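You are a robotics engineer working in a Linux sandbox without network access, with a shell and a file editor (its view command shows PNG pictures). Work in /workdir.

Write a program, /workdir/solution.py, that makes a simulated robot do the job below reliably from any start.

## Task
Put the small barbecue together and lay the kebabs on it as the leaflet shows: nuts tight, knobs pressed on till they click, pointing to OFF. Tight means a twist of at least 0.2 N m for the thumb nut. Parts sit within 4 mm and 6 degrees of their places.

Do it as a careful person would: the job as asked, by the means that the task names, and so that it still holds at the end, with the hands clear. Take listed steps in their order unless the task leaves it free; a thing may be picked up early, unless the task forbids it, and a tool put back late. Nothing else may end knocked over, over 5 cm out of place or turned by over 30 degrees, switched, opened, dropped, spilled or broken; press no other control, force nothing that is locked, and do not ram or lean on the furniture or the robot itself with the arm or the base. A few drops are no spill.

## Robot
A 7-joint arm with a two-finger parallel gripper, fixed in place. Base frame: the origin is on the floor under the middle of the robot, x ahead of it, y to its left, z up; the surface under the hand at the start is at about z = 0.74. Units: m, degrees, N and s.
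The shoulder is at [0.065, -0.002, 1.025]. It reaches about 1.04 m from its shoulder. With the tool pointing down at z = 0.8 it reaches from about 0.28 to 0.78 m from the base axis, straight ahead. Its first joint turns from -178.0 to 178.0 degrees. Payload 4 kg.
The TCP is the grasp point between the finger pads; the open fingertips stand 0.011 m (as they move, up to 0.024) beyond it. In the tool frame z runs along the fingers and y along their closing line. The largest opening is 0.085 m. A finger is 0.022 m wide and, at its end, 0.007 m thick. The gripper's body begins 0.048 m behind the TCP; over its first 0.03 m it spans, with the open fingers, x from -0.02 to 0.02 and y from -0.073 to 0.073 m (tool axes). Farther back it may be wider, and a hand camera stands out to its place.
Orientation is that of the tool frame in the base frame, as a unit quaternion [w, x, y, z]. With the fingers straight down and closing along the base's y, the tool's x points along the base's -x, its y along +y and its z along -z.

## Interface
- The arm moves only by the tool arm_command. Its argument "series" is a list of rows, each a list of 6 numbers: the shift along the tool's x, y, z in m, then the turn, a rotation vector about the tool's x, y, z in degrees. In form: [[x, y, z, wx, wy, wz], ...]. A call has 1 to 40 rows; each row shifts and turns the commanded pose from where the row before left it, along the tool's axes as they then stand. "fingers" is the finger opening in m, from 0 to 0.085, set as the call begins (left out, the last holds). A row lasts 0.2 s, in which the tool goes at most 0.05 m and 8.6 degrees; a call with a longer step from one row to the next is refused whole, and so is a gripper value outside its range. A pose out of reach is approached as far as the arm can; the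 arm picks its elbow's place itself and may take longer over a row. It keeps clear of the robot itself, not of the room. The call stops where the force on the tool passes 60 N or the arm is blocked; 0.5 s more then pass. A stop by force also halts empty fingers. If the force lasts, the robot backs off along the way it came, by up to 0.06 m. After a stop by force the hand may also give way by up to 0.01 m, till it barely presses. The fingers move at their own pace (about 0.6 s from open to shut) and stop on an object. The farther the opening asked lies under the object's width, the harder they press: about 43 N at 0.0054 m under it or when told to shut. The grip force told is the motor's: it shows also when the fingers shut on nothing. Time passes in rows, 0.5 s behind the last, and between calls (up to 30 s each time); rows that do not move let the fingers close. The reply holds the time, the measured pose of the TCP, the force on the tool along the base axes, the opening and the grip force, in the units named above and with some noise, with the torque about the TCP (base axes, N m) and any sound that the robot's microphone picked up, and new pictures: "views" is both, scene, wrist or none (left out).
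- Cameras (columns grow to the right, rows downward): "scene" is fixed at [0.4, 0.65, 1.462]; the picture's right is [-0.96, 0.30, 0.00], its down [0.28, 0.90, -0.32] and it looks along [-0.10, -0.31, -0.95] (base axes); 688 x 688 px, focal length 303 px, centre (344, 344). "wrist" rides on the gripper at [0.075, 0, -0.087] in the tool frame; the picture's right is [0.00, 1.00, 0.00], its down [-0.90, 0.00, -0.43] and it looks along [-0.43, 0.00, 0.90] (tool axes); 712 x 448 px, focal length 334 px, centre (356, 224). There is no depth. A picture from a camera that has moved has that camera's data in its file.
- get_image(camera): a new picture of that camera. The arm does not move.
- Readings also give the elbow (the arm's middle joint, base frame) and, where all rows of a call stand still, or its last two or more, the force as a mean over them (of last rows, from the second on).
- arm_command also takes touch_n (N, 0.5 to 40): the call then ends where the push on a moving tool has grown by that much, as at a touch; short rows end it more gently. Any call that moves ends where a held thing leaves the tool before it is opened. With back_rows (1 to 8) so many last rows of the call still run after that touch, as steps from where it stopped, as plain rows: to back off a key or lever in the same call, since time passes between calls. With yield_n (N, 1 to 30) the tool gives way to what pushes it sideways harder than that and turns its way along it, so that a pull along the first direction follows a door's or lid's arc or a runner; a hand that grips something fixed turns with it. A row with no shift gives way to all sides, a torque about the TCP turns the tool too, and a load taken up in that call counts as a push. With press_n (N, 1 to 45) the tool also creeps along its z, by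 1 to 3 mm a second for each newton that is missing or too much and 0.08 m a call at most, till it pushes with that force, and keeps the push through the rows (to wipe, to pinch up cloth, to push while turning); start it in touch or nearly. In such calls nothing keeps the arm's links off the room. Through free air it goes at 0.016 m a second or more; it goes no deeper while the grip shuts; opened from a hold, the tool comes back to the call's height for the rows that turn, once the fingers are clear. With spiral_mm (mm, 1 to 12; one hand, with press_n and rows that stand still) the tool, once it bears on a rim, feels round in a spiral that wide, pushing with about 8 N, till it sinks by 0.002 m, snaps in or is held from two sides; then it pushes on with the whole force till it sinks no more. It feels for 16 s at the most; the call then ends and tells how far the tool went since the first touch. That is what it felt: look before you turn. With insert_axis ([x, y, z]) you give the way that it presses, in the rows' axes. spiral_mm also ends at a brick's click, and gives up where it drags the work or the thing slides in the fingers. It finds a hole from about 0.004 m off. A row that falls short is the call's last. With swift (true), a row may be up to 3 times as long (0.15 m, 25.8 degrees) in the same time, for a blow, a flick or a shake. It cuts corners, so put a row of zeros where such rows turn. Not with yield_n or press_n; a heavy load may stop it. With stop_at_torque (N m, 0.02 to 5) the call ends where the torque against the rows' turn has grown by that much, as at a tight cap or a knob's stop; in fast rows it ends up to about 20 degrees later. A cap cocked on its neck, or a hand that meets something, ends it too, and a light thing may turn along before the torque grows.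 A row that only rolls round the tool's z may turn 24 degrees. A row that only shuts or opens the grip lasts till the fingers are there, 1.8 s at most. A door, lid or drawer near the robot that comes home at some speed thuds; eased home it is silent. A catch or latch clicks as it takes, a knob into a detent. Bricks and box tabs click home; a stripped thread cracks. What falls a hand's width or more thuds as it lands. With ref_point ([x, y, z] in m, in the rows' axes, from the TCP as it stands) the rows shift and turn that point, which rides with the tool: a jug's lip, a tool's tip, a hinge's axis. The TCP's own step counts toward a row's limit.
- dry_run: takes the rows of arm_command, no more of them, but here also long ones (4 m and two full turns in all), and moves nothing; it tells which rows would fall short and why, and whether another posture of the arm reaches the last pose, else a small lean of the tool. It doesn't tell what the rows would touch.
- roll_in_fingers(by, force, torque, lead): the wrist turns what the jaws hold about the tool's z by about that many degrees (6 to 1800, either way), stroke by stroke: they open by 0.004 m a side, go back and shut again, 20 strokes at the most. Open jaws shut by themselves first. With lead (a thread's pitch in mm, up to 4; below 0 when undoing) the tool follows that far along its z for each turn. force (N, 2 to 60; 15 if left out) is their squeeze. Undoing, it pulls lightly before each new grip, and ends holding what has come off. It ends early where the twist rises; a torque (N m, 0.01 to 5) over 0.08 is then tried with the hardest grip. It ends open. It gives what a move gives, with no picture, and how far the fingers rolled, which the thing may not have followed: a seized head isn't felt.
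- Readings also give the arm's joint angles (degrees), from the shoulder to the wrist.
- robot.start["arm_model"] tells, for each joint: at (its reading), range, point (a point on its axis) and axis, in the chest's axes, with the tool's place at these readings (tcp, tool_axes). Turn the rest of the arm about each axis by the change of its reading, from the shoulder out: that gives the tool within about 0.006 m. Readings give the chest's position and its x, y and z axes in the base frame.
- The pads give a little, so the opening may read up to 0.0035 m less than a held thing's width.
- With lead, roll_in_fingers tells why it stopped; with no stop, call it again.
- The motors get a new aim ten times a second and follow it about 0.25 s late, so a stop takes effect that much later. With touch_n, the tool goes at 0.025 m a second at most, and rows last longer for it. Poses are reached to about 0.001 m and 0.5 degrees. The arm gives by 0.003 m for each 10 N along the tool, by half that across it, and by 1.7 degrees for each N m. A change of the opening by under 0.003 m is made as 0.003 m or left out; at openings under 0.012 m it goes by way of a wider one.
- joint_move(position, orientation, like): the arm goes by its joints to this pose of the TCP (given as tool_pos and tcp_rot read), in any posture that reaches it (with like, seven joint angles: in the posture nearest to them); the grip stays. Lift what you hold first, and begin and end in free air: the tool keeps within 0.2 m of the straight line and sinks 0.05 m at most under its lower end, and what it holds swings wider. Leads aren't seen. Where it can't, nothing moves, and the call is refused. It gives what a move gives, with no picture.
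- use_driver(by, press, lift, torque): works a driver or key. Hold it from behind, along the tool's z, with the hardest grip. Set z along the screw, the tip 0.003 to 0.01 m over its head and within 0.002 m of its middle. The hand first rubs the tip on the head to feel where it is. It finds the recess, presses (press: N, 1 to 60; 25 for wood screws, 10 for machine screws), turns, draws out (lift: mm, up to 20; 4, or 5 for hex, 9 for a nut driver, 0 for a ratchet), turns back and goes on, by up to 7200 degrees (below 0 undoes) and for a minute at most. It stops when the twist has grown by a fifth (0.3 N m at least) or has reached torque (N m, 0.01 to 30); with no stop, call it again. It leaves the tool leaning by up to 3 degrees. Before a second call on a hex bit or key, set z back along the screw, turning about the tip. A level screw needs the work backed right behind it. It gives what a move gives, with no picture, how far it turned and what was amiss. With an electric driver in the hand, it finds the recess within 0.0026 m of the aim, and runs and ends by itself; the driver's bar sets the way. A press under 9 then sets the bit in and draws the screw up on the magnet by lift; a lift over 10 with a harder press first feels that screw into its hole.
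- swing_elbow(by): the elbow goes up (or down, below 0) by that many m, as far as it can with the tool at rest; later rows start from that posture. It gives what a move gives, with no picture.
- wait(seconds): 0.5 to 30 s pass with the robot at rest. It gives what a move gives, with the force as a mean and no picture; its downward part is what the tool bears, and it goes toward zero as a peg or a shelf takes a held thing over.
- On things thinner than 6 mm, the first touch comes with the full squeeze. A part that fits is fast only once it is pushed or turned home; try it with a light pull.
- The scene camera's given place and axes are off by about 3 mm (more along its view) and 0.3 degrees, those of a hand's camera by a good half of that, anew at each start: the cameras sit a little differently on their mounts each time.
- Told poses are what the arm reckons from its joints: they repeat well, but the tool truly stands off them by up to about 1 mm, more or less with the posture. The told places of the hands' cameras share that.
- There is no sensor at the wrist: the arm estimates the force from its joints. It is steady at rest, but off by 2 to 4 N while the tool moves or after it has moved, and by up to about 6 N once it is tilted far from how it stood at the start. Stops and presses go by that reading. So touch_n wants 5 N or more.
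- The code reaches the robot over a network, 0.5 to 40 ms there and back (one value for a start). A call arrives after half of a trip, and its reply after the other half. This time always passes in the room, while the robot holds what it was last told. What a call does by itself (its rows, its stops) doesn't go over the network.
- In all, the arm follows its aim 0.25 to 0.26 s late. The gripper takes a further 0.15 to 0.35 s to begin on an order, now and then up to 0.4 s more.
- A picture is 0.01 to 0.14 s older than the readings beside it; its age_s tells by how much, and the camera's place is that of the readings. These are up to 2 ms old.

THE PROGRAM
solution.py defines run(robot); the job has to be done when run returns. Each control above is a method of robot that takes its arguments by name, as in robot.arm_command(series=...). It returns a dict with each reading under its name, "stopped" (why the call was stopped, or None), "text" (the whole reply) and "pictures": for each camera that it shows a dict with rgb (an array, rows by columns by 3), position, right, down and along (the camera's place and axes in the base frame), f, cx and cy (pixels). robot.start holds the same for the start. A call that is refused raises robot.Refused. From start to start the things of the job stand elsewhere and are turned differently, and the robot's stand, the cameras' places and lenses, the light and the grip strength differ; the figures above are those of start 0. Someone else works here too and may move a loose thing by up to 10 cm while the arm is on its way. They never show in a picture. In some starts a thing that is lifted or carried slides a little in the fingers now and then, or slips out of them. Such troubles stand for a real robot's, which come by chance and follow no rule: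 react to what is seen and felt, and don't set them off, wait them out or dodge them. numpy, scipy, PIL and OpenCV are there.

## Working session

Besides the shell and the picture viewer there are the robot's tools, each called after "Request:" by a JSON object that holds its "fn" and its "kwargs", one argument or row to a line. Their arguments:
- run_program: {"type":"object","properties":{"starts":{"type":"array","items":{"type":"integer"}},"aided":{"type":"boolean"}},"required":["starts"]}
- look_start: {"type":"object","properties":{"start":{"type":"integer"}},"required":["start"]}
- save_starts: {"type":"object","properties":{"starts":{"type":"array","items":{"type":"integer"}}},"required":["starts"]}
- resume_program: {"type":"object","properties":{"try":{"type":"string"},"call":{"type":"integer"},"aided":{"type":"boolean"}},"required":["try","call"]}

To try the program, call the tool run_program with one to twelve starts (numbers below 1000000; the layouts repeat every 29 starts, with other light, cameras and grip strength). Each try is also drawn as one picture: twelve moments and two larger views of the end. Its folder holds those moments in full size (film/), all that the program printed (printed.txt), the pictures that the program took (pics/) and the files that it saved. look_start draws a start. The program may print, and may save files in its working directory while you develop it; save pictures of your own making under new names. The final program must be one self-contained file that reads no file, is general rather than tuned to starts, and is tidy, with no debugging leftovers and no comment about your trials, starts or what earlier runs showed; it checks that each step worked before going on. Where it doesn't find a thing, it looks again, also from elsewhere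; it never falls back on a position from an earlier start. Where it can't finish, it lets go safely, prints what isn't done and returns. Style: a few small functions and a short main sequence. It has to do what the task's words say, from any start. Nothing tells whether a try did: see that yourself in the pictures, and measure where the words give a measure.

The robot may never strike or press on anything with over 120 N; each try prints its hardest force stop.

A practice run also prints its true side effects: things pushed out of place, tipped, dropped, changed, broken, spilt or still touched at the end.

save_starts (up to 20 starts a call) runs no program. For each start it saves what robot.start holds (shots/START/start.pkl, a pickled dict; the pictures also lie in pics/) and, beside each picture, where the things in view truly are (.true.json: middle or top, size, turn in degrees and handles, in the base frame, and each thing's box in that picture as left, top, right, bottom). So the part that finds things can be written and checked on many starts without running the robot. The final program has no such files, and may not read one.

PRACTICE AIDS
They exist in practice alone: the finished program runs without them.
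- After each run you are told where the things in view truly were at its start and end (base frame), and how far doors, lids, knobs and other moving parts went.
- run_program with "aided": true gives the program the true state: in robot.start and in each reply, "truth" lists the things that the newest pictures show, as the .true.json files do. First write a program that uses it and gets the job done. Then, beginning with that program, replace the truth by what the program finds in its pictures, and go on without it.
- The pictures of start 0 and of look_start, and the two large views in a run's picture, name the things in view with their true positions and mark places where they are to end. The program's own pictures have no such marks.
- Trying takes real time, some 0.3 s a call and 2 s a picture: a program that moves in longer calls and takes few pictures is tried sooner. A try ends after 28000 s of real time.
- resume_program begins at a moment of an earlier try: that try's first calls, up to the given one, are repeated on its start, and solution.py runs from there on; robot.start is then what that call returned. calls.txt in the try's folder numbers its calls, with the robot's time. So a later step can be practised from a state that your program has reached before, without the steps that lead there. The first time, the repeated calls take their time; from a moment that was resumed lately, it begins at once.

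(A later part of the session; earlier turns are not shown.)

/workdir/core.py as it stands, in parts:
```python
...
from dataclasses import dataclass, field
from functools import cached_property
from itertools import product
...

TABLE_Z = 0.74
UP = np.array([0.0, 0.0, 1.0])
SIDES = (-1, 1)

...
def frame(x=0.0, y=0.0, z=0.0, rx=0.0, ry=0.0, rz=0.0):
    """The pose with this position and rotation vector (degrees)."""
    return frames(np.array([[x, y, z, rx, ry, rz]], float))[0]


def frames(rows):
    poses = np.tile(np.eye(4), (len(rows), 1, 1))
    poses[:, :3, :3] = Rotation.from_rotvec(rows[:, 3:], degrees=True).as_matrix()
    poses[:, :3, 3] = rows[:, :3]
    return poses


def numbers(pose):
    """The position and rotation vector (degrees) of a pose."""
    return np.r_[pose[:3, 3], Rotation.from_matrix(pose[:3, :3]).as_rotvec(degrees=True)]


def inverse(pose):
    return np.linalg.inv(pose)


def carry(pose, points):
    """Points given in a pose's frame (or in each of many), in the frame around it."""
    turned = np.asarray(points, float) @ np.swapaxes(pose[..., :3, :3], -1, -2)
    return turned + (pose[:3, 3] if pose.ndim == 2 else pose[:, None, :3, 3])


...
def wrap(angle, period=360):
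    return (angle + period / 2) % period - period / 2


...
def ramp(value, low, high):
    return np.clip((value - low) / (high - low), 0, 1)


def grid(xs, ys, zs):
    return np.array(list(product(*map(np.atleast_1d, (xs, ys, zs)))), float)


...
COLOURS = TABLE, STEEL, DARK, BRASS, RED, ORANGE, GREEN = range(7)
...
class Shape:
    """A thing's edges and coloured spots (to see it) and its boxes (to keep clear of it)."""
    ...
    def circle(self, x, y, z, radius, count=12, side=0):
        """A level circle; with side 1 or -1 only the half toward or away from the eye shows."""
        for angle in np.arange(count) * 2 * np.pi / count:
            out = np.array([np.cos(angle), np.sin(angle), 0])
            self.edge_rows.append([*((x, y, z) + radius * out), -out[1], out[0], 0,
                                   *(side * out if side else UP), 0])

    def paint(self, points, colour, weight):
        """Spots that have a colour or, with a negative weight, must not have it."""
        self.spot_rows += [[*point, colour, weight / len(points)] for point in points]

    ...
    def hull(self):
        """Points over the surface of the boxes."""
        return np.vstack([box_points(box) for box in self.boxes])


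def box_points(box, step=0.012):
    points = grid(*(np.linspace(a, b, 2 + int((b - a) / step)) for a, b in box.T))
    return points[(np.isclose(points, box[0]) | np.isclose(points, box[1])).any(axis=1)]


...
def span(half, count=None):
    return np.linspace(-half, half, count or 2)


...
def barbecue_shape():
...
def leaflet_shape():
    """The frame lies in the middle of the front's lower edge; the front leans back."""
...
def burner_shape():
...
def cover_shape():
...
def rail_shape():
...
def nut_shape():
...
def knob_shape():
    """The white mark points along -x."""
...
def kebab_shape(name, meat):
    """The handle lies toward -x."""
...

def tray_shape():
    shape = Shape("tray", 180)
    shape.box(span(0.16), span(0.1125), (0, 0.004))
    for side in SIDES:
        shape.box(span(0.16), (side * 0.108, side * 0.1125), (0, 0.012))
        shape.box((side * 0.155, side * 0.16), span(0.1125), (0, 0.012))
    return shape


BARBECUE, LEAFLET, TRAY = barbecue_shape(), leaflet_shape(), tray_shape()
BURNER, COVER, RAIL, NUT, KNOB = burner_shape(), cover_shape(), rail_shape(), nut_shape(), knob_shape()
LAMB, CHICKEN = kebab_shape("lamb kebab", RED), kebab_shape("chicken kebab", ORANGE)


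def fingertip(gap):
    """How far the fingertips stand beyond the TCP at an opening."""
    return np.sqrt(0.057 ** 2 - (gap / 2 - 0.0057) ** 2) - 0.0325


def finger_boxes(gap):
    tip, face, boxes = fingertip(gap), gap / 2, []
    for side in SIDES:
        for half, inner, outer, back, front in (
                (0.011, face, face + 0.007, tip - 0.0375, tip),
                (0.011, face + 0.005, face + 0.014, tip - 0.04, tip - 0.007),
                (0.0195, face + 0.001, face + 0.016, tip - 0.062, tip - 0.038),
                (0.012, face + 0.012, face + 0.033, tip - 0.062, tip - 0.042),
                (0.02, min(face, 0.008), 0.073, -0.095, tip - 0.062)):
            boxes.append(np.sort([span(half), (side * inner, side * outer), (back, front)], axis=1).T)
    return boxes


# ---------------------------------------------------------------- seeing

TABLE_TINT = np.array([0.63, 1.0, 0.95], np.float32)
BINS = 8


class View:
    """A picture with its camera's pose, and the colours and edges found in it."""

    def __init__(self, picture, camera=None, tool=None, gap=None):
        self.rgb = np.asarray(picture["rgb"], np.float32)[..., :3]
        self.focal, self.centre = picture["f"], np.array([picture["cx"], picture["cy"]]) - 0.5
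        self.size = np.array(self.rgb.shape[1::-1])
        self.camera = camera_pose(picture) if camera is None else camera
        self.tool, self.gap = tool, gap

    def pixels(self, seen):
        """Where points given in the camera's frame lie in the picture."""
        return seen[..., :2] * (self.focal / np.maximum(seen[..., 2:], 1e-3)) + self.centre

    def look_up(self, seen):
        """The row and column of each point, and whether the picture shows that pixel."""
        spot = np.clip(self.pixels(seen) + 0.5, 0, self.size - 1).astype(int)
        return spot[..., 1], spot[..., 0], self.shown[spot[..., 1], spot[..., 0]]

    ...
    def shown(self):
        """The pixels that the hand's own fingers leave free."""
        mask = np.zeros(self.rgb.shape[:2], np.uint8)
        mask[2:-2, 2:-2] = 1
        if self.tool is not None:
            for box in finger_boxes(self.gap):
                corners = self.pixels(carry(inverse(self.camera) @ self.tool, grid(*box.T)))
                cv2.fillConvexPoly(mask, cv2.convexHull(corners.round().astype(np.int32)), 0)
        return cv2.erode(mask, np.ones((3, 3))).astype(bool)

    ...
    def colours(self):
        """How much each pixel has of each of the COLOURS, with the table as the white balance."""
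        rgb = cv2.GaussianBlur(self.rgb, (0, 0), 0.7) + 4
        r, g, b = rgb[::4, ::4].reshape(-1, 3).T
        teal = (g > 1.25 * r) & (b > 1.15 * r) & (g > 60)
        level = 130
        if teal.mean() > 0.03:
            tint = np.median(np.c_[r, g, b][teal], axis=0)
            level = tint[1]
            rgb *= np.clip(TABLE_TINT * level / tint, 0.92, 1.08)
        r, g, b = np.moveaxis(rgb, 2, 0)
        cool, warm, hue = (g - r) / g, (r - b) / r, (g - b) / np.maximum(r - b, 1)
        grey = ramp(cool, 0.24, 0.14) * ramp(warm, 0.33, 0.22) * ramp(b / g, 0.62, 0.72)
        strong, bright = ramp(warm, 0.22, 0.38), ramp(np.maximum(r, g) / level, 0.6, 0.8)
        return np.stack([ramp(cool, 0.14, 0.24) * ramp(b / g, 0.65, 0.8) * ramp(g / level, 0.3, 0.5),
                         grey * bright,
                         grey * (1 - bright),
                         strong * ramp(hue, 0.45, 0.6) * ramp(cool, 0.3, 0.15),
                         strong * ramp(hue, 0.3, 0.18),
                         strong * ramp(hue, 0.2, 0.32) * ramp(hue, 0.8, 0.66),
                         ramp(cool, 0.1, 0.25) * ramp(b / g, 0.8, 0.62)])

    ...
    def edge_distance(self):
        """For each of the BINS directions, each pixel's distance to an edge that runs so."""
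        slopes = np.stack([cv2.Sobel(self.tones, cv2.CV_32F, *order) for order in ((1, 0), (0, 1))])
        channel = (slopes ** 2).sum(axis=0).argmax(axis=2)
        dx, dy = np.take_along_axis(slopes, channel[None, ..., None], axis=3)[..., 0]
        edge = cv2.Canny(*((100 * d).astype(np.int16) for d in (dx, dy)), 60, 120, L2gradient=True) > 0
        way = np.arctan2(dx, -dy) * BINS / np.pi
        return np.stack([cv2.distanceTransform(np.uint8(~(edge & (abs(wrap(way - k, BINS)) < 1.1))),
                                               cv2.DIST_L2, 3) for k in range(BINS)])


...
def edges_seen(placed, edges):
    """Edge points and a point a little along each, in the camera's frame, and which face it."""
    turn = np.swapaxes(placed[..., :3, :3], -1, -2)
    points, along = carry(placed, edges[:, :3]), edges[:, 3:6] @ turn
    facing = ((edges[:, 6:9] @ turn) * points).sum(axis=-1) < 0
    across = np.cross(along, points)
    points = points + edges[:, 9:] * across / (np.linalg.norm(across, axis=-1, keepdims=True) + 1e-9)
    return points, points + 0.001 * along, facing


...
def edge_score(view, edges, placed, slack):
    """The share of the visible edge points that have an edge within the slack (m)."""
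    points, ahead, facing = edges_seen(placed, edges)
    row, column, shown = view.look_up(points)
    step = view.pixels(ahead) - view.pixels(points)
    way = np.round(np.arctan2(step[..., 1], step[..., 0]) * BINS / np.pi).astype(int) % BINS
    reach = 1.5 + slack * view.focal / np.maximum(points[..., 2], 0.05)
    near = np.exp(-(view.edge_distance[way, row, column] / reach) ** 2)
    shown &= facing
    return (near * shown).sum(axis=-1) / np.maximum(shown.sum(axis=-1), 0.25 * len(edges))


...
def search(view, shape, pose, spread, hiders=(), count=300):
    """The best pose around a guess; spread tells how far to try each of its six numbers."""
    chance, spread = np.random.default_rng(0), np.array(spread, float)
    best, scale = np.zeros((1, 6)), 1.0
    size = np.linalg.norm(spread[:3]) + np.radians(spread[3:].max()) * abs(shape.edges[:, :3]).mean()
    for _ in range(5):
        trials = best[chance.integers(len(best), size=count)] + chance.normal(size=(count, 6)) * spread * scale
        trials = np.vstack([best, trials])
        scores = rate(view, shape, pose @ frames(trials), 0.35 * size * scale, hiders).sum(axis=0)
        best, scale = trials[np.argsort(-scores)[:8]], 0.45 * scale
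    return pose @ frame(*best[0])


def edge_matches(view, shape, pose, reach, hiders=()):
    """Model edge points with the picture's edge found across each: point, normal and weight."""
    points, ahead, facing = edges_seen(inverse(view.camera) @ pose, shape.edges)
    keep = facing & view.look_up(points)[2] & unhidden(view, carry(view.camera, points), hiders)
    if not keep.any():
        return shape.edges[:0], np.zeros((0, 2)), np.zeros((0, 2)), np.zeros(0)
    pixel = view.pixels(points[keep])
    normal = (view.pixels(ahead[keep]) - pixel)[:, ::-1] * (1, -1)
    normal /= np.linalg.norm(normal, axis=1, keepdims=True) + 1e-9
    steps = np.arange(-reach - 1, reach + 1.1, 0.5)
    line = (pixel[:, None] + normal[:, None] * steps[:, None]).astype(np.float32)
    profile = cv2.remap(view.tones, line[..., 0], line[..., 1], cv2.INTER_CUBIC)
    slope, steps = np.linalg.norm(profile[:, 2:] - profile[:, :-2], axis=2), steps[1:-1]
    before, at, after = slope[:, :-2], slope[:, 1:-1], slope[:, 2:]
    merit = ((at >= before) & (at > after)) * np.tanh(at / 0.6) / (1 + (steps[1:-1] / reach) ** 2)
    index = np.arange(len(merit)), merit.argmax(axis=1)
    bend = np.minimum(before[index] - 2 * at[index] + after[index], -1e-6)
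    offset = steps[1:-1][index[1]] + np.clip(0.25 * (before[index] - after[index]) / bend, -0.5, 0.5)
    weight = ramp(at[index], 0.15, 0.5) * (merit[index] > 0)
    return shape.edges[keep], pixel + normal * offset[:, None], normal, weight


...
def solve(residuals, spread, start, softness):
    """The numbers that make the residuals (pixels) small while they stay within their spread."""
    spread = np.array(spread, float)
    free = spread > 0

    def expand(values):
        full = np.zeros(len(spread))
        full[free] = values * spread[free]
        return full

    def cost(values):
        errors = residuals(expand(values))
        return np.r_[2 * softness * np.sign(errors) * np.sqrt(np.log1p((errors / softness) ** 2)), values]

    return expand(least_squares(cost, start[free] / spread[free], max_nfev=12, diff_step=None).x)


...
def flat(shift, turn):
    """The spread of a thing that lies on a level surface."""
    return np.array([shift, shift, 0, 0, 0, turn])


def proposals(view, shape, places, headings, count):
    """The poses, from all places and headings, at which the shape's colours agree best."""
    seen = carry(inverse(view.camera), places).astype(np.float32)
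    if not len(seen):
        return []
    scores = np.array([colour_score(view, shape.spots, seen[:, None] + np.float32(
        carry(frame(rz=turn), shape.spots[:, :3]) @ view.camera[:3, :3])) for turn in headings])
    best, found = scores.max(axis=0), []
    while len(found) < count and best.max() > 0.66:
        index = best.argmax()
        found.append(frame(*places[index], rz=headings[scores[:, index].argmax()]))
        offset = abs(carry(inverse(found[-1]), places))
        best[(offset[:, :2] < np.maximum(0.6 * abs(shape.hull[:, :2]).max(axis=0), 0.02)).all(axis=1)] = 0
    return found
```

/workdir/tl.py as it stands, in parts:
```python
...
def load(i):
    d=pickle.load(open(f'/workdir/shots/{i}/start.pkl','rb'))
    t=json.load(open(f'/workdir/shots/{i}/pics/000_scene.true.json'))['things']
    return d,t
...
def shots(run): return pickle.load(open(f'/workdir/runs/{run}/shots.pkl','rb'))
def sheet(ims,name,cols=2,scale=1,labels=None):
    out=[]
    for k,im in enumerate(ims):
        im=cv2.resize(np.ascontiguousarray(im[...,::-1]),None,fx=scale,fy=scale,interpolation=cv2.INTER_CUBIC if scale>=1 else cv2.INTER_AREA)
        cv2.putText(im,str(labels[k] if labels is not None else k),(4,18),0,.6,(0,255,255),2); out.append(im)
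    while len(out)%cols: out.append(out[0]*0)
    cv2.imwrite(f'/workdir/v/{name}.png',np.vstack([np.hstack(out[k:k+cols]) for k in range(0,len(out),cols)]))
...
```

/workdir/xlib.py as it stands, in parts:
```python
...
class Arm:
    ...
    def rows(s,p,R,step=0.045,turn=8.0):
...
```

View /workdir/v/a.png

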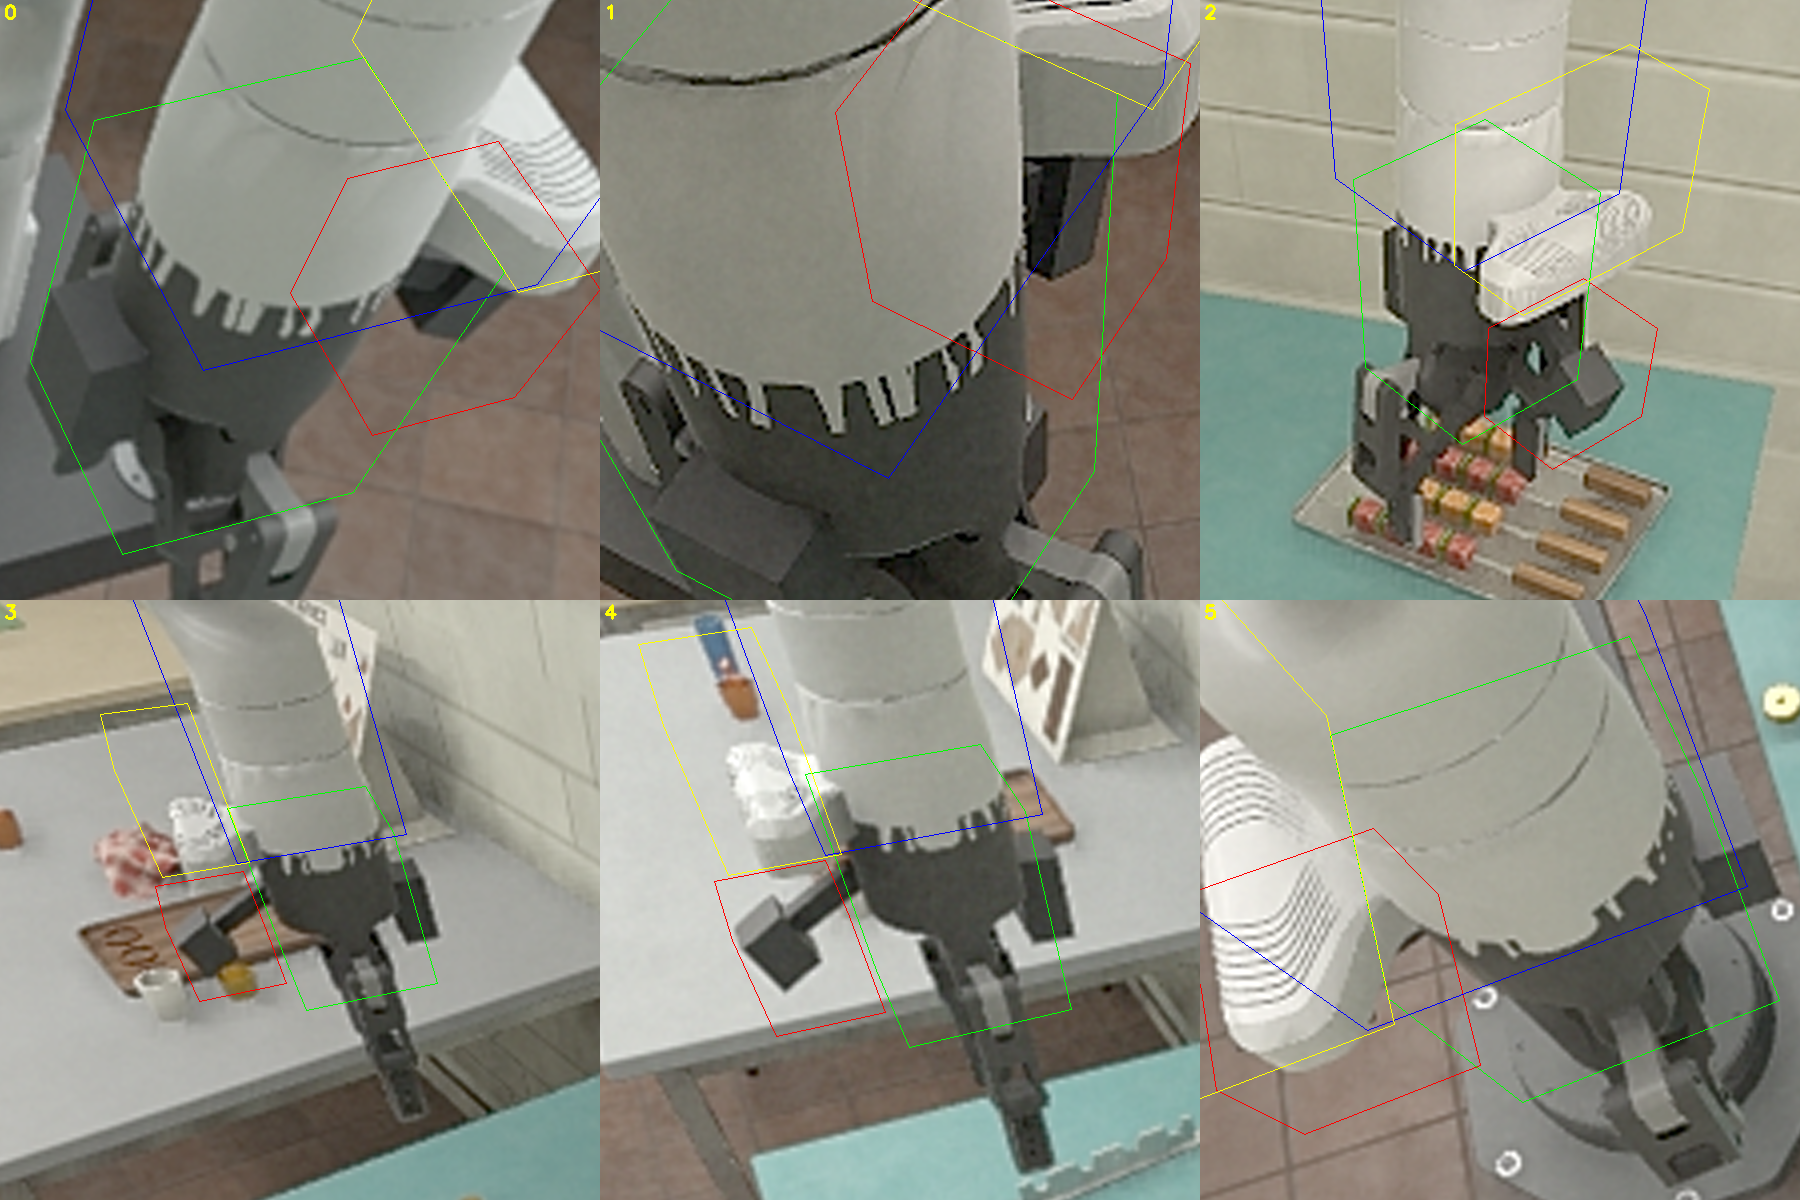

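```bash
cd /workdir && python3 - <<'E'
import re
s=open('src/b_shapes.py').read()
i=s.index('def tray_shape():')
s=s[:i]+'''def tray_shape():
    shape = Shape("tray", 180)
    for side in SIDES:
        shape.line((-0.145, side * 0.1125, 0.012), (0.145, side * 0.1125, 0.012), 12)
        shape.line((side * 0.16, -0.1, 0.012), (side * 0.16, 0.1, 0.012), 10)
        shape.box(span(0.16), (side * 0.108, side * 0.1125), (0, 0.012))
        shape.box((side * 0.155, side * 0.16), span(0.1125), (0, 0.012))
    shape.box(span(0.16), span(0.1125), (0, 0.003))
    border = np.vstack([grid(span(0.14, 6), span(0.102), 0.004), grid(span(0.151), span(0.052, 3), 0.004)])
    shape.paint(border, TABLE, -1)
    shape.paint(np.vstack([border, grid(span(0.12, 4), span(0.052, 3), 0.004)]), STEEL, 1)
    shape.paint(np.vstack([grid(span(0.14, 6), span(0.125), 0.01), grid(span(0.172), span(0.09, 4), 0.01)]),
                TABLE, 1.5)
    return shape


BARBECUE, LEAFLET, TRAY = barbecue_shape(), leaflet_shape(), tray_shape()
BURNER, COVER, RAIL, NUT, KNOB = burner_shape(), cover_shape(), rail_shape(), nut_shape(), knob_shape()
LAMB, CHICKEN = kebab_shape("lamb kebab", RED), kebab_shape("chicken kebab", ORANGE)
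LOOSE = (TRAY, LAMB, CHICKEN, COVER, RAIL, BURNER, KNOB, NUT)


@dataclass(eq=False)
class Thing:
    shape: Shape
    pose: np.ndarray
    seen_from: float = np.inf           # the camera's distance when the pose was measured


def fingertip(gap):
    """How far the fingertips stand beyond the TCP at an opening."""
    return np.sqrt(0.057 ** 2 - (gap / 2 - 0.0057) ** 2) - 0.0325


@cache
def hand_shape(gap):
    """The hand in the tool's frame; the first boxes are the fingers."""
    shape, tip, face = Shape("hand"), fingertip(gap), gap / 2
    for side, (half, inner, outer, back, front) in product(SIDES, (
            (0.011, 0, 0.007, -0.0375, -0.0005), (0.0075, 0.005, 0.014, -0.045, -0.009),
            (0.016, 0.002, 0.017, -0.07, -0.041), (0.0135, 0.015, 0.036, -0.08, -0.048))):
        shape.box(span(half), (side * (face + inner), side * (face + outer)), (tip + back, tip + front))
    shape.box(span(0.02), span(min(0.073, face + 0.05)), (-0.095, -0.048))
    shape.box((-0.053, 0.04), span(0.04), (-0.135, -0.085))
    shape.box((0.04, 0.095), span(0.015), (-0.12, -0.078))
    shape.box((0.04, 0.08), span(0.047), (-0.175, -0.13))
    shape.box(span(0.046), span(0.046), (-0.35, -0.135))
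    return shape


def hand(gap):
    return hand_shape(round(float(np.clip(gap, 0, OPEN)), 3))


'''
s=s.replace('''def box_points(box, step=0.012):
    points = grid(*(np.linspace(a, b, 2 + int((b - a) / step)) for a, b in box.T))
''','''def box_points(box):
    step = np.clip(np.median(box[1] - box[0]) / 3, 0.007, 0.025)
    points = grid(*(np.linspace(a, b, 2 + int((b - a) / step)) for a, b in box.T))
''')
open('src/b_shapes.py','w').write(s)
s=open('src/a_geom.py').read()
s=s.replace('from functools import cached_property','from functools import cache, cached_property').replace('TABLE_Z = 0.74\n','TABLE_Z = 0.74\nOPEN = 0.085\n')
open('src/a_geom.py','w').write(s)
E
cat > src/c_vision.py <<'E'
# ---------------------------------------------------------------- seeing

TABLE_TINT = np.array([0.63, 1.0, 0.95], np.float32)
BINS = 8


class View:
    """A picture with its camera's pose, and the colours and edges found in it."""

    def __init__(self, picture, tool=None, mount=None, gap=None):
        self.picture, self.tool, self.gap = picture, tool, gap
        self.rgb = np.asarray(picture["rgb"], np.float32)[..., :3]
        self.focal, self.centre = picture["f"], np.array([picture["cx"], picture["cy"]]) - 0.5
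        self.size = np.array(self.rgb.shape[1::-1])
        self.camera = camera_pose(picture) if tool is None else tool @ mount

    def pixels(self, seen):
        """Where points given in the camera's frame lie in the picture."""
        return seen[..., :2] * (self.focal / np.maximum(seen[..., 2:], 1e-3)) + self.centre

    def look_up(self, seen):
        """The row and column of each point, and whether the picture shows that pixel."""
        spot = np.clip(self.pixels(seen) + 0.5, 0, self.size - 1).astype(int)
        return spot[..., 1], spot[..., 0], self.shown[spot[..., 1], spot[..., 0]]

    def colour_at(self, points, colour):
        row, column, shown = self.look_up(carry(inverse(self.camera), points))
        return self.colours[colour, row, column] * shown

    @cached_property
    def shown(self):
        """The pixels that the hand's own fingers leave free."""
        mask = np.zeros(self.rgb.shape[:2], np.uint8)
        mask[2:-2, 2:-2] = 1
        for box in hand(self.gap).boxes[:8] if self.tool is not None else ():
            corners = self.pixels(carry(inverse(self.camera) @ self.tool, grid(*box.T)))
            cv2.fillConvexPoly(mask, cv2.convexHull(corners.round().astype(np.int32)), 0)
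        return cv2.erode(mask, np.ones((3, 3))).astype(bool)

    @cached_property
    def colours(self):
        """How much each pixel has of each of the COLOURS, with the table as the white balance."""
        rgb = cv2.GaussianBlur(self.rgb, (0, 0), 0.7) + 4
        r, g, b = rgb[::4, ::4].reshape(-1, 3).T
        teal = (g > 1.25 * r) & (b > 1.15 * r) & (g > 60)
        level = 130
        if teal.mean() > 0.03:
            tint = np.median(np.c_[r, g, b][teal], axis=0)
            level = tint[1]
            rgb *= np.clip(TABLE_TINT * level / tint, 0.92, 1.08)
        r, g, b = np.moveaxis(rgb, 2, 0)
        cool, warm, hue = (g - r) / g, (r - b) / r, (g - b) / np.maximum(r - b, 1)
        grey = ramp(cool, 0.24, 0.14) * ramp(warm, 0.33, 0.22) * ramp(b / g, 0.62, 0.72)
        strong, bright = ramp(warm, 0.22, 0.38), ramp(np.maximum(r, g) / level, 0.6, 0.8)
        return np.stack([ramp(cool, 0.14, 0.24) * ramp(b / g, 0.65, 0.8) * ramp(g / level, 0.3, 0.5),
                         grey * bright,
                         grey * (1 - bright),
                         strong * ramp(hue, 0.45, 0.6) * ramp(cool, 0.3, 0.15),
                         strong * ramp(hue, 0.3, 0.18),
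                         strong * ramp(hue, 0.2, 0.32) * ramp(hue, 0.8, 0.66),
                         ramp(cool, 0.1, 0.25) * ramp(b / g, 0.8, 0.62)])

    @cached_property
    def tones(self):
        return cv2.GaussianBlur(np.sqrt(self.rgb + 10), (0, 0), 0.8)

    @cached_property
    def edge_distance(self):
        """For each of the BINS directions, each pixel's distance to an edge that runs so."""
        slopes = np.stack([cv2.Sobel(self.tones, cv2.CV_32F, *order) for order in ((1, 0), (0, 1))])
        channel = (slopes ** 2).sum(axis=0).argmax(axis=2)
        dx, dy = np.take_along_axis(slopes, channel[None, ..., None], axis=3)[..., 0]
        edge = cv2.Canny(*((100 * d).astype(np.int16) for d in (dx, dy)), 60, 120, L2gradient=True) > 0
        way = np.arctan2(dx, -dy) * BINS / np.pi
        return np.stack([cv2.distanceTransform(np.uint8(~(edge & (abs(wrap(way - k, BINS)) < 1.1))),
                                               cv2.DIST_L2, 3) for k in range(BINS)])


def camera_pose(picture):
    pose = frame(*picture["position"])
    axes = np.column_stack([picture[axis] for axis in ("right", "down", "along")])
    pose[:3, :3] = Rotation.from_matrix(axes).as_matrix()
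    return pose


def unhidden(view, points, things):
    """Which of the points none of the things hides."""
    free = np.ones(len(points), bool)
    for thing in things:
        start = carry(inverse(thing.pose), points)
        way = carry(inverse(thing.pose), view.camera[:3, 3]) - start + 1e-9
        for low, high in thing.shape.boxes:
            a, b = (low + 0.001 - start) / way, (high - 0.001 - start) / way
            enter, leave = np.minimum(a, b).max(axis=1), np.maximum(a, b).min(axis=1)
            free &= (enter > leave) | (leave < 0)
    return free


def share_shown(view, thing, hiders):
    points = carry(thing.pose, thing.shape.spots[:, :3])
    return (view.look_up(carry(inverse(view.camera), points))[2] & unhidden(view, points, hiders)).mean()


def edges_seen(placed, edges):
    """Edge points and a point a little along each, in the camera's frame, and which face it."""
    turn = np.swapaxes(placed[..., :3, :3], -1, -2)
    points, along = carry(placed, edges[:, :3]), edges[:, 3:6] @ turn
    facing = ((edges[:, 6:9] @ turn) * points).sum(axis=-1) < 0
    across = np.cross(along, points)
    points = points + edges[:, 9:] * across / (np.linalg.norm(across, axis=-1, keepdims=True) + 1e-9)
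    return points, points + 0.001 * along, facing


def colour_score(view, spots, seen, least=0.3):
    """How well the spots shown (counted as the least share of all or more) have their colours."""
    row, column, shown = view.look_up(seen)
    has, weight = view.colours[spots[:, 3].astype(int), row, column], abs(spots[:, 4])
    agrees = np.where(spots[:, 4] > 0, has - 0.5, 0.5 - has) * shown
    return 0.5 + agrees @ weight / np.maximum(shown @ weight, least * weight.sum())


def edge_score(view, edges, placed, slack):
    """The share of the visible edge points that have an edge within the slack (m)."""
    points, ahead, facing = edges_seen(placed, edges)
    row, column, shown = view.look_up(points)
    step = view.pixels(ahead) - view.pixels(points)
    way = np.round(np.arctan2(step[..., 1], step[..., 0]) * BINS / np.pi).astype(int) % BINS
    reach = 1.5 + slack * view.focal / np.maximum(points[..., 2], 0.05)
    near = np.exp(-(view.edge_distance[way, row, column] / reach) ** 2)
    shown &= facing
    return (near * shown).sum(axis=-1) / np.maximum(shown.sum(axis=-1), 0.2 * len(edges))


def rater(view, shape, pose, hiders):
    """A function that gives the colour and edge scores of a shape at poses near this one."""
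    spots, edges = (rows[unhidden(view, carry(pose, rows[:, :3]), hiders)] for rows in (shape.spots, shape.edges))

    def rate(poses, slack=0.0003):
        if len(spots) < 4 or len(edges) < 8:
            return np.zeros((2, len(poses)))
        placed = inverse(view.camera) @ poses
        return np.array([colour_score(view, spots, carry(placed, spots[:, :3])),
                         edge_score(view, edges, placed, slack)])
    return rate


def search(view, shape, pose, spread, hiders=(), count=200):
    """The best pose around a guess; spread tells how far to try each of its six numbers."""
    rate, chance = rater(view, shape, pose, hiders), np.random.default_rng(0)
    best, scale = np.zeros((1, 6)), 1.0
    size = np.linalg.norm(spread[:3]) + np.radians(spread[3:].max()) * abs(shape.edges[:, :3]).mean()
    for _ in range(5):
        trials = best[chance.integers(len(best), size=count)] + chance.normal(size=(count, 6)) * spread * scale
        trials = np.vstack([best, trials])
        scores = rate(pose @ frames(trials), 0.35 * size * scale).sum(axis=0)
        scores -= 0.004 * ((trials / np.maximum(spread, 1e-9)) ** 2).sum(axis=1)
        best, scale = trials[np.argsort(-scores)[:8]], 0.5 * scale
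    return best[0]


def edge_matches(view, shape, pose, reach, hiders=()):
    """Model edge points with the picture's edge found across each: point, normal and weight."""
    points, ahead, facing = edges_seen(inverse(view.camera) @ pose, shape.edges)
    keep = facing & view.look_up(points)[2] & unhidden(view, carry(view.camera, points), hiders)
    if not keep.any():
        return shape.edges[:0], np.zeros((0, 2)), np.zeros((0, 2)), np.zeros(0)
    pixel = view.pixels(points[keep])
    normal = (view.pixels(ahead[keep]) - pixel)[:, ::-1] * (1, -1)
    normal /= np.linalg.norm(normal, axis=1, keepdims=True) + 1e-9
    steps = np.arange(-reach - 1, reach + 1.1, 0.5)
    line = (pixel[:, None] + normal[:, None] * steps[:, None]).astype(np.float32)
    profile = cv2.remap(view.tones, line[..., 0], line[..., 1], cv2.INTER_CUBIC)
    slope, steps = np.linalg.norm(profile[:, 2:] - profile[:, :-2], axis=2), steps[2:-2]
    before, at, after = slope[:, :-2], slope[:, 1:-1], slope[:, 2:]
    merit = ((at >= before) & (at > after)) * np.tanh(at / 0.6) / (1 + (steps / reach) ** 2)
    index = np.arange(len(merit)), merit.argmax(axis=1)
    bend = np.minimum(before[index] - 2 * at[index] + after[index], -1e-6)
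    offset = steps[index[1]] + np.clip(0.25 * (before[index] - after[index]) / bend, -0.5, 0.5)
    weight = ramp(at[index], 0.15, 0.5) * (merit[index] > 0)
    return shape.edges[keep], pixel + normal * offset[:, None], normal, weight


def misfit(view, placed, matches):
    edges, found, normal, weight = matches
    return ((view.pixels(edges_seen(placed, edges)[0]) - found) * normal).sum(axis=1) * weight


def solve(residuals, spread, start, softness):
    """The numbers that make the residuals (pixels) small while they stay within their spread."""
    free = spread > 0

    def expand(values):
        full = np.zeros(len(spread))
        full[free] = values * spread[free]
        return full

    def cost(values):
        errors = residuals(expand(values))
        return np.r_[softness * np.sign(errors) * np.sqrt(np.log1p((errors / softness) ** 2)), values]

    return expand(least_squares(cost, start[free] / spread[free], method="lm", max_nfev=100, xtol=1e-3).x)


def fit(view, shape, pose, spread, hiders=()):
    """The pose near the given one at which the shape suits the picture, and how well (0 to 1)."""
    spread, placed = np.array(spread, float), inverse(view.camera) @ pose
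    change = search(view, shape, pose, spread, hiders)
    for reach in (4, 2.5):
        matches = edge_matches(view, shape, pose @ frame(*change), reach, hiders)
        change = solve(lambda c: misfit(view, placed @ frame(*c), matches), spread, change, reach / 3)
    pose = pose @ frame(*change)
    colour, edges = rater(view, shape, pose, hiders)(pose[None])[:, 0]
    return pose, np.sqrt(max(0, 2 * colour - 1) * edges)


def flat(shift, turn):
    """The spread of a thing that lies on a level surface."""
    return np.array([shift, shift, 0, 0, 0, turn])


def proposals(view, shape, places, headings, count):
    """The poses, from all places and headings, at which the shape's colours agree best."""
    seen = carry(inverse(view.camera), places).astype(np.float32)
    if not len(seen):
        return []
    scores = np.array([colour_score(view, shape.spots, seen[:, None] + np.float32(
        carry(frame(rz=turn), shape.spots[:, :3]) @ view.camera[:3, :3]), 0.9) for turn in headings])
    best, found = scores.max(axis=0), []
    while len(found) < count and best.max() > 0.66:
        index = best.argmax()
        found.append(frame(*places[index], rz=headings[scores[:, index].argmax()]))
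        offset = abs(carry(inverse(found[-1]), places))
        best[(offset[:, :2] < np.maximum(0.6 * abs(shape.hull[:, :2]).max(axis=0), 0.02)).all(axis=1)] = 0
    return found


E
cat > dev.py <<'E'
import glob,time,types,sys
from tl import load,sheet,crop,pickle,json
def build(upto='y'): return ''.join(open(f).read() for f in sorted(glob.glob('/workdir/src/*.py')) if f.split('/')[-1][0]<=upto)
open('/workdir/core.py','w').write(build())
from core import *
MOUNT0=frame(.07547,.00025,-.08815)@frame(ry=-25.5)@frame(rz=90)
def draw(view,items,k=1,spots=False):
    im=cv2.resize(view.rgb.astype(np.uint8),None,fx=k,fy=k,interpolation=cv2.INTER_CUBIC)
    for sh,pose,*lab in items:
        pl=inverse(view.camera)@pose; p,a,f=edges_seen(pl,sh.edges)
        for u in view.pixels(p[f&view.look_up(p)[2]]): cv2.circle(im,tuple((((u+.5)*k-.5)*16).astype(int)),12,(255,0,255),-1,shift=4)
        if lab: cv2.putText(im,str(lab[0]),tuple((view.pixels(pl[:3,3]).clip(-999,9999)*k).astype(int)+5),0,.4,(255,255,0))
    return im
BYNAME={s.name:s for s in LOOSE}
def true_thing(t):
    s=BYNAME[t['name']]; yaw=t['yaw']+(0 if s is RAIL else 90)
    return Thing(s,frame(*t['centre'][:2],t['foot_top_z'][0],rz=yaw))
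E
cat > /tmp/a.py <<'E'
import sys; sys.path.insert(0,'/workdir')
from dev import *
CORR=frame(.0009,-.0025,.0004,*np.degrees([.0043,-.0035,-.0011]))
S=pickle.load(open('runs/007_start0/shots.pkl','rb'))+pickle.load(open('runs/008_start0/shots.pkl','rb'))
BB=frame(.4045,.413,.74,rz=56.97)
H={'burner':(BURNER,.027,0,(.004,.0005,.003,3,4,.3)),'cover':(COVER,.024,0,(.004,.0005,.003,1,4,.3)),'rail':(RAIL,.033,0,(.004,.0003,.003,.3,3,.2)),'nut':(NUT,.028,0,(.003,.0005,.002,.5,4,0)),'knob':(KNOB,.027,0,(.003,.0005,.002,.5,4,10)),'kebab':(LAMB,.028,-.092,(.004,.0005,.003,1,4,.4))}
out=[]
for s in S:
    if ' ' not in s['tag']: continue
    n,w=s['tag'].split()
    if w not in('lifted','hover'): continue
    v=View(s,camera_pose(s)@inverse(MOUNT0),MOUNT0@CORR,s['gap']); sh,h,x,sp=H[n]
    g=v.tool@inverse(frame(x,0,h,rx=180)); t0=time.time(); v.colours; v.edge_distance; t1=time.time()
    p,q=fit(v,sh,g,sp); t2=time.time()
    print(s['tag'],(numbers(inverse(g)@p)*[1e3,1e3,1e3,1,1,1]).round(1),round(q,2),rater(v,sh,p,[])(p[None])[:,0].round(2),round(t1-t0,2),round(t2-t1,2),end=' ')
    items=[(sh,p)]
    if w=='hover':
        b,q=fit(v,BARBECUE,BB,(.001,.001,.0005,0,0,.15),[Thing(BARBECUE,BB),Thing(sh,p)]); print((numbers(inverse(BB)@b)*[1e3,1e3,1e3,1,1,1]).round(2),round(q,2),round(time.time()-t2,2),end=''); items.append((BARBECUE,b))
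        out.append(draw(v,items,1.3))
    print()
sheet(out[1:3]+out[4:],'a',2)
E
python3 /tmp/a.py
```

```text
burner lifted [-2.1 -0.2 -0.4  0.8  1.3 -0. ] 0.97 [1.   0.94] 0.11 0.02 
burner hover [-0.6 -0.2  1.2  0.9  0.6 -0. ] 0.98 [1.   0.95] 0.07 0.02 [ 0.41 -0.51  0.53  0.    0.    0.01] 0.73 0.05
burner lifted [-1.5 -0.  -1.2  1.   3.4 -0.1] 0.91 [1.   0.84] 0.07 0.02 
burner hover [-1.5 -0.1 -2.6  0.1  2.9 -0. ] 0.96 [1.   0.93] 0.07 0.02 [ 0.31  0.14  0.22  0.    0.   -0.03] 0.46 0.05
cover lifted [-0.8 -0.2 -0.5  0.5 -0.1 -0.1] 0.88 [0.89 0.98] 0.06 0.02 
cover hover [-0.8 -0.2 -0.4  0.5  0.2 -0.1] 0.73 [0.78 0.95] 0.06 0.02 [ 0.18 -0.59  0.3   0.    0.   -0.04] 0.75 0.04
rail lifted [-0.6 -0.2  0.6 -0.   0.5 -0.1] 0.87 [0.95 0.83] 0.06 0.03 
rail hover [-0.5 -0.3 -1.  -0.1  0.5 -0.1] 0.7 [0.77 0.89] 0.06 0.03 [ 0.28 -0.1   0.47  0.    0.   -0.03] 0.29 0.04
rail lifted [ 0.5 -0.3  0.7  0.   0.3 -0.1] 0.84 [0.92 0.84] 0.07 0.03 
rail hover [ 0.7 -0.2  0.8 -0.   0.4 -0.1] 0.47 [0.63 0.86] 0.06 0.03 [ 0.15 -0.17  0.08  0.    0.   -0.07] 0.62 0.05
nut lifted [ 0.  -0.2  1.2  0.1  0.5 -0. ] 0.98 [1.   0.96] 0.06 0.02 
nut hover [ 0.1 -0.3  1.   0.   0.   0. ] 0.98 [1.   0.97] 0.06 0.02 [ 0.09 -0.52  0.03  0.    0.    0.  ] 0.8 0.05
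knob lifted [-1.8 -0.2 -1.5  0.   3.2  0.3] 0.97 [1.   0.93] 0.06 0.02 
knob hover [-0.8 -0.2 -0.1 -0.   1.2  8.9] 0.74 [0.81 0.88] 0.06 0.02 [-0.14 -0.3   0.62  0.    0.    0.09] 0.65 0.05
kebab lifted [-0.5 -0.6  2.8  0.6  1.7  0.5] 0.56 [0.78 0.56] 0.06 0.03 
kebab hover [-1.6  0.4 -3.  -0.4  1.6 -0.2] 0.67 [0.86 0.62] 0.06 0.02 [-0.02 -0.28  0.09  0.    0.    0.01] 0.75 0.05
```

View /workdir/v/a.png

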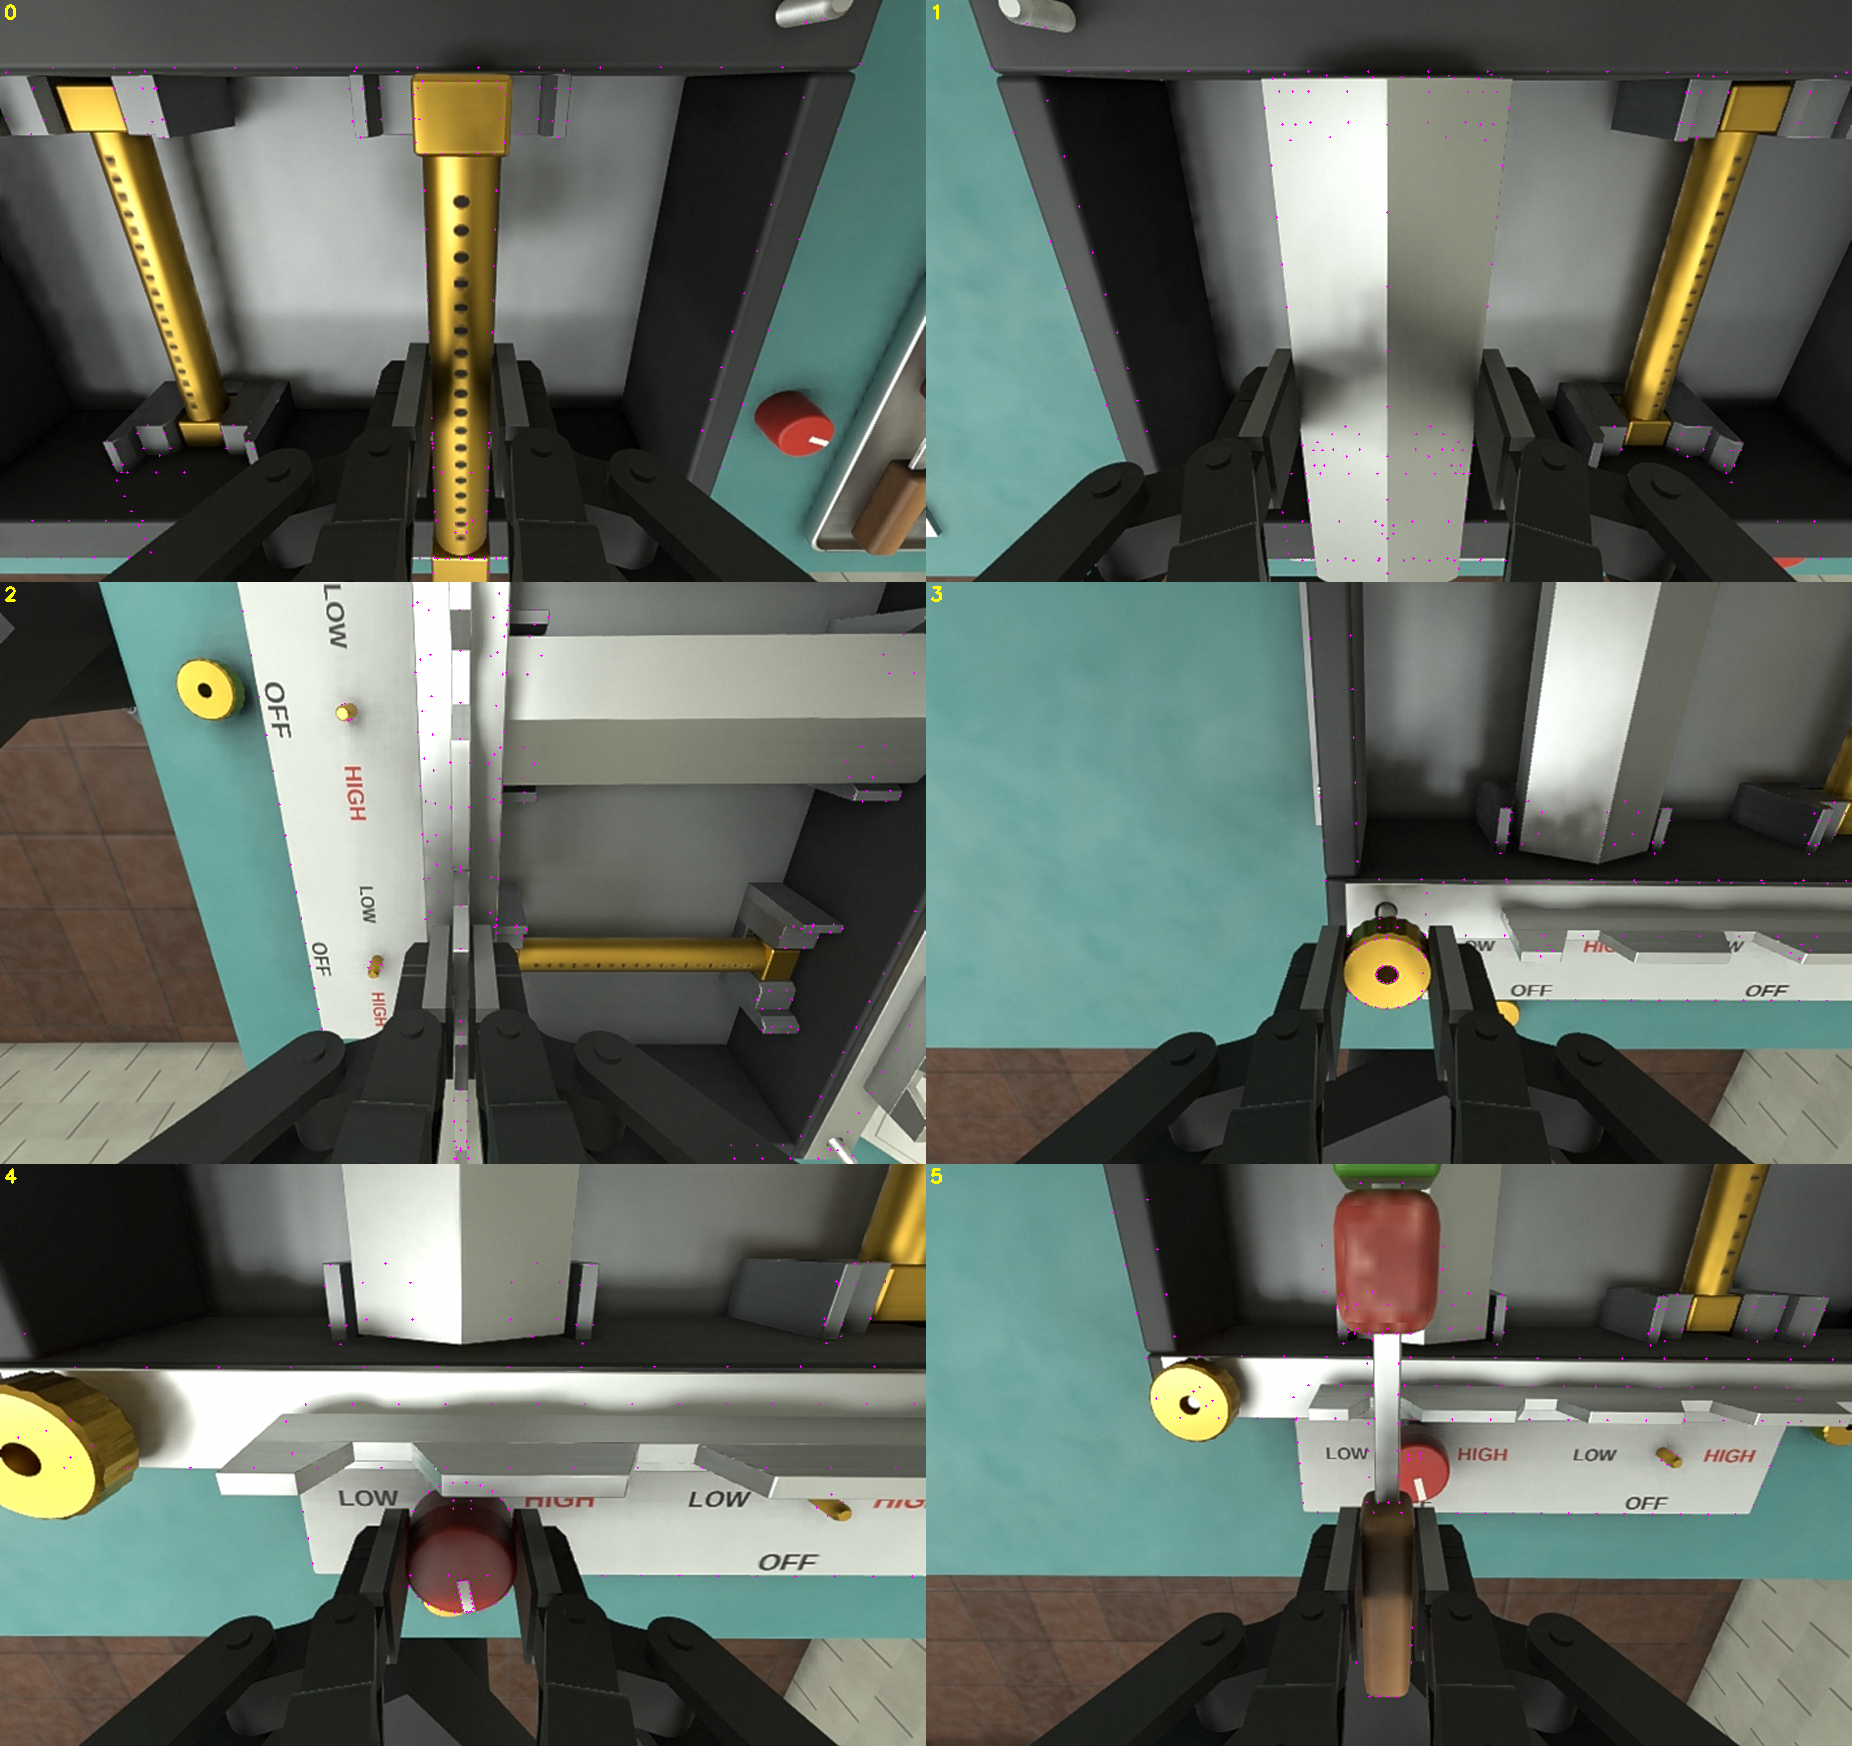

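```bash
cd /workdir && cat > /tmp/a.py <<'E'
import sys; sys.path.insert(0,'/workdir')
from dev import *
CORR=frame(.0009,-.0025,.0004,*np.degrees([.0043,-.0035,-.0011]))
S=pickle.load(open('runs/008_start0/shots.pkl','rb'))
out=[]
for i in (11,13,17,18):
    s=S[i]; v=View(s,camera_pose(s)@inverse(MOUNT0),MOUNT0@CORR,s['gap'])
    T=[true_thing(t) for t in s['truth'] if 'kebab' in t['name']]
    t=min(T,key=lambda t:abs(carry(inverse(v.camera),t.pose[:3,3])[0]))
    p,q=fit(v,t.shape,t.pose,flat(.001,.5)); print((numbers(inverse(t.pose)@p)*[1e3,1e3,1e3,1,1,1]).round(1),q)
    im=draw(v,[(t.shape,p)],3); u=int(v.pixels(carry(inverse(v.camera),p[:3,3]))[0]*3); out.append(im[:,u-220:u+220])
sheet(out,'a',4)
E
python3 /tmp/a.py
```

```text
[ 0.  -0.3  0.   0.   0.  -0.2] 0.9362621892223427Traceback (most recent call last):
  File "/tmp/a.py", line 8, in <module>
    T=[true_thing(t) for t in s['truth'] if 'kebab' in t['name']]
       ~~~~~~~~~~^^^
  File "/workdir/dev.py", line 16, in true_thing
    s=BYNAME[t['name']]; yaw=t['yaw']+(0 if s is RAIL else 90)
      ~~~~~~^^^^^^^^^^^
KeyError: 'kebab tray'
```

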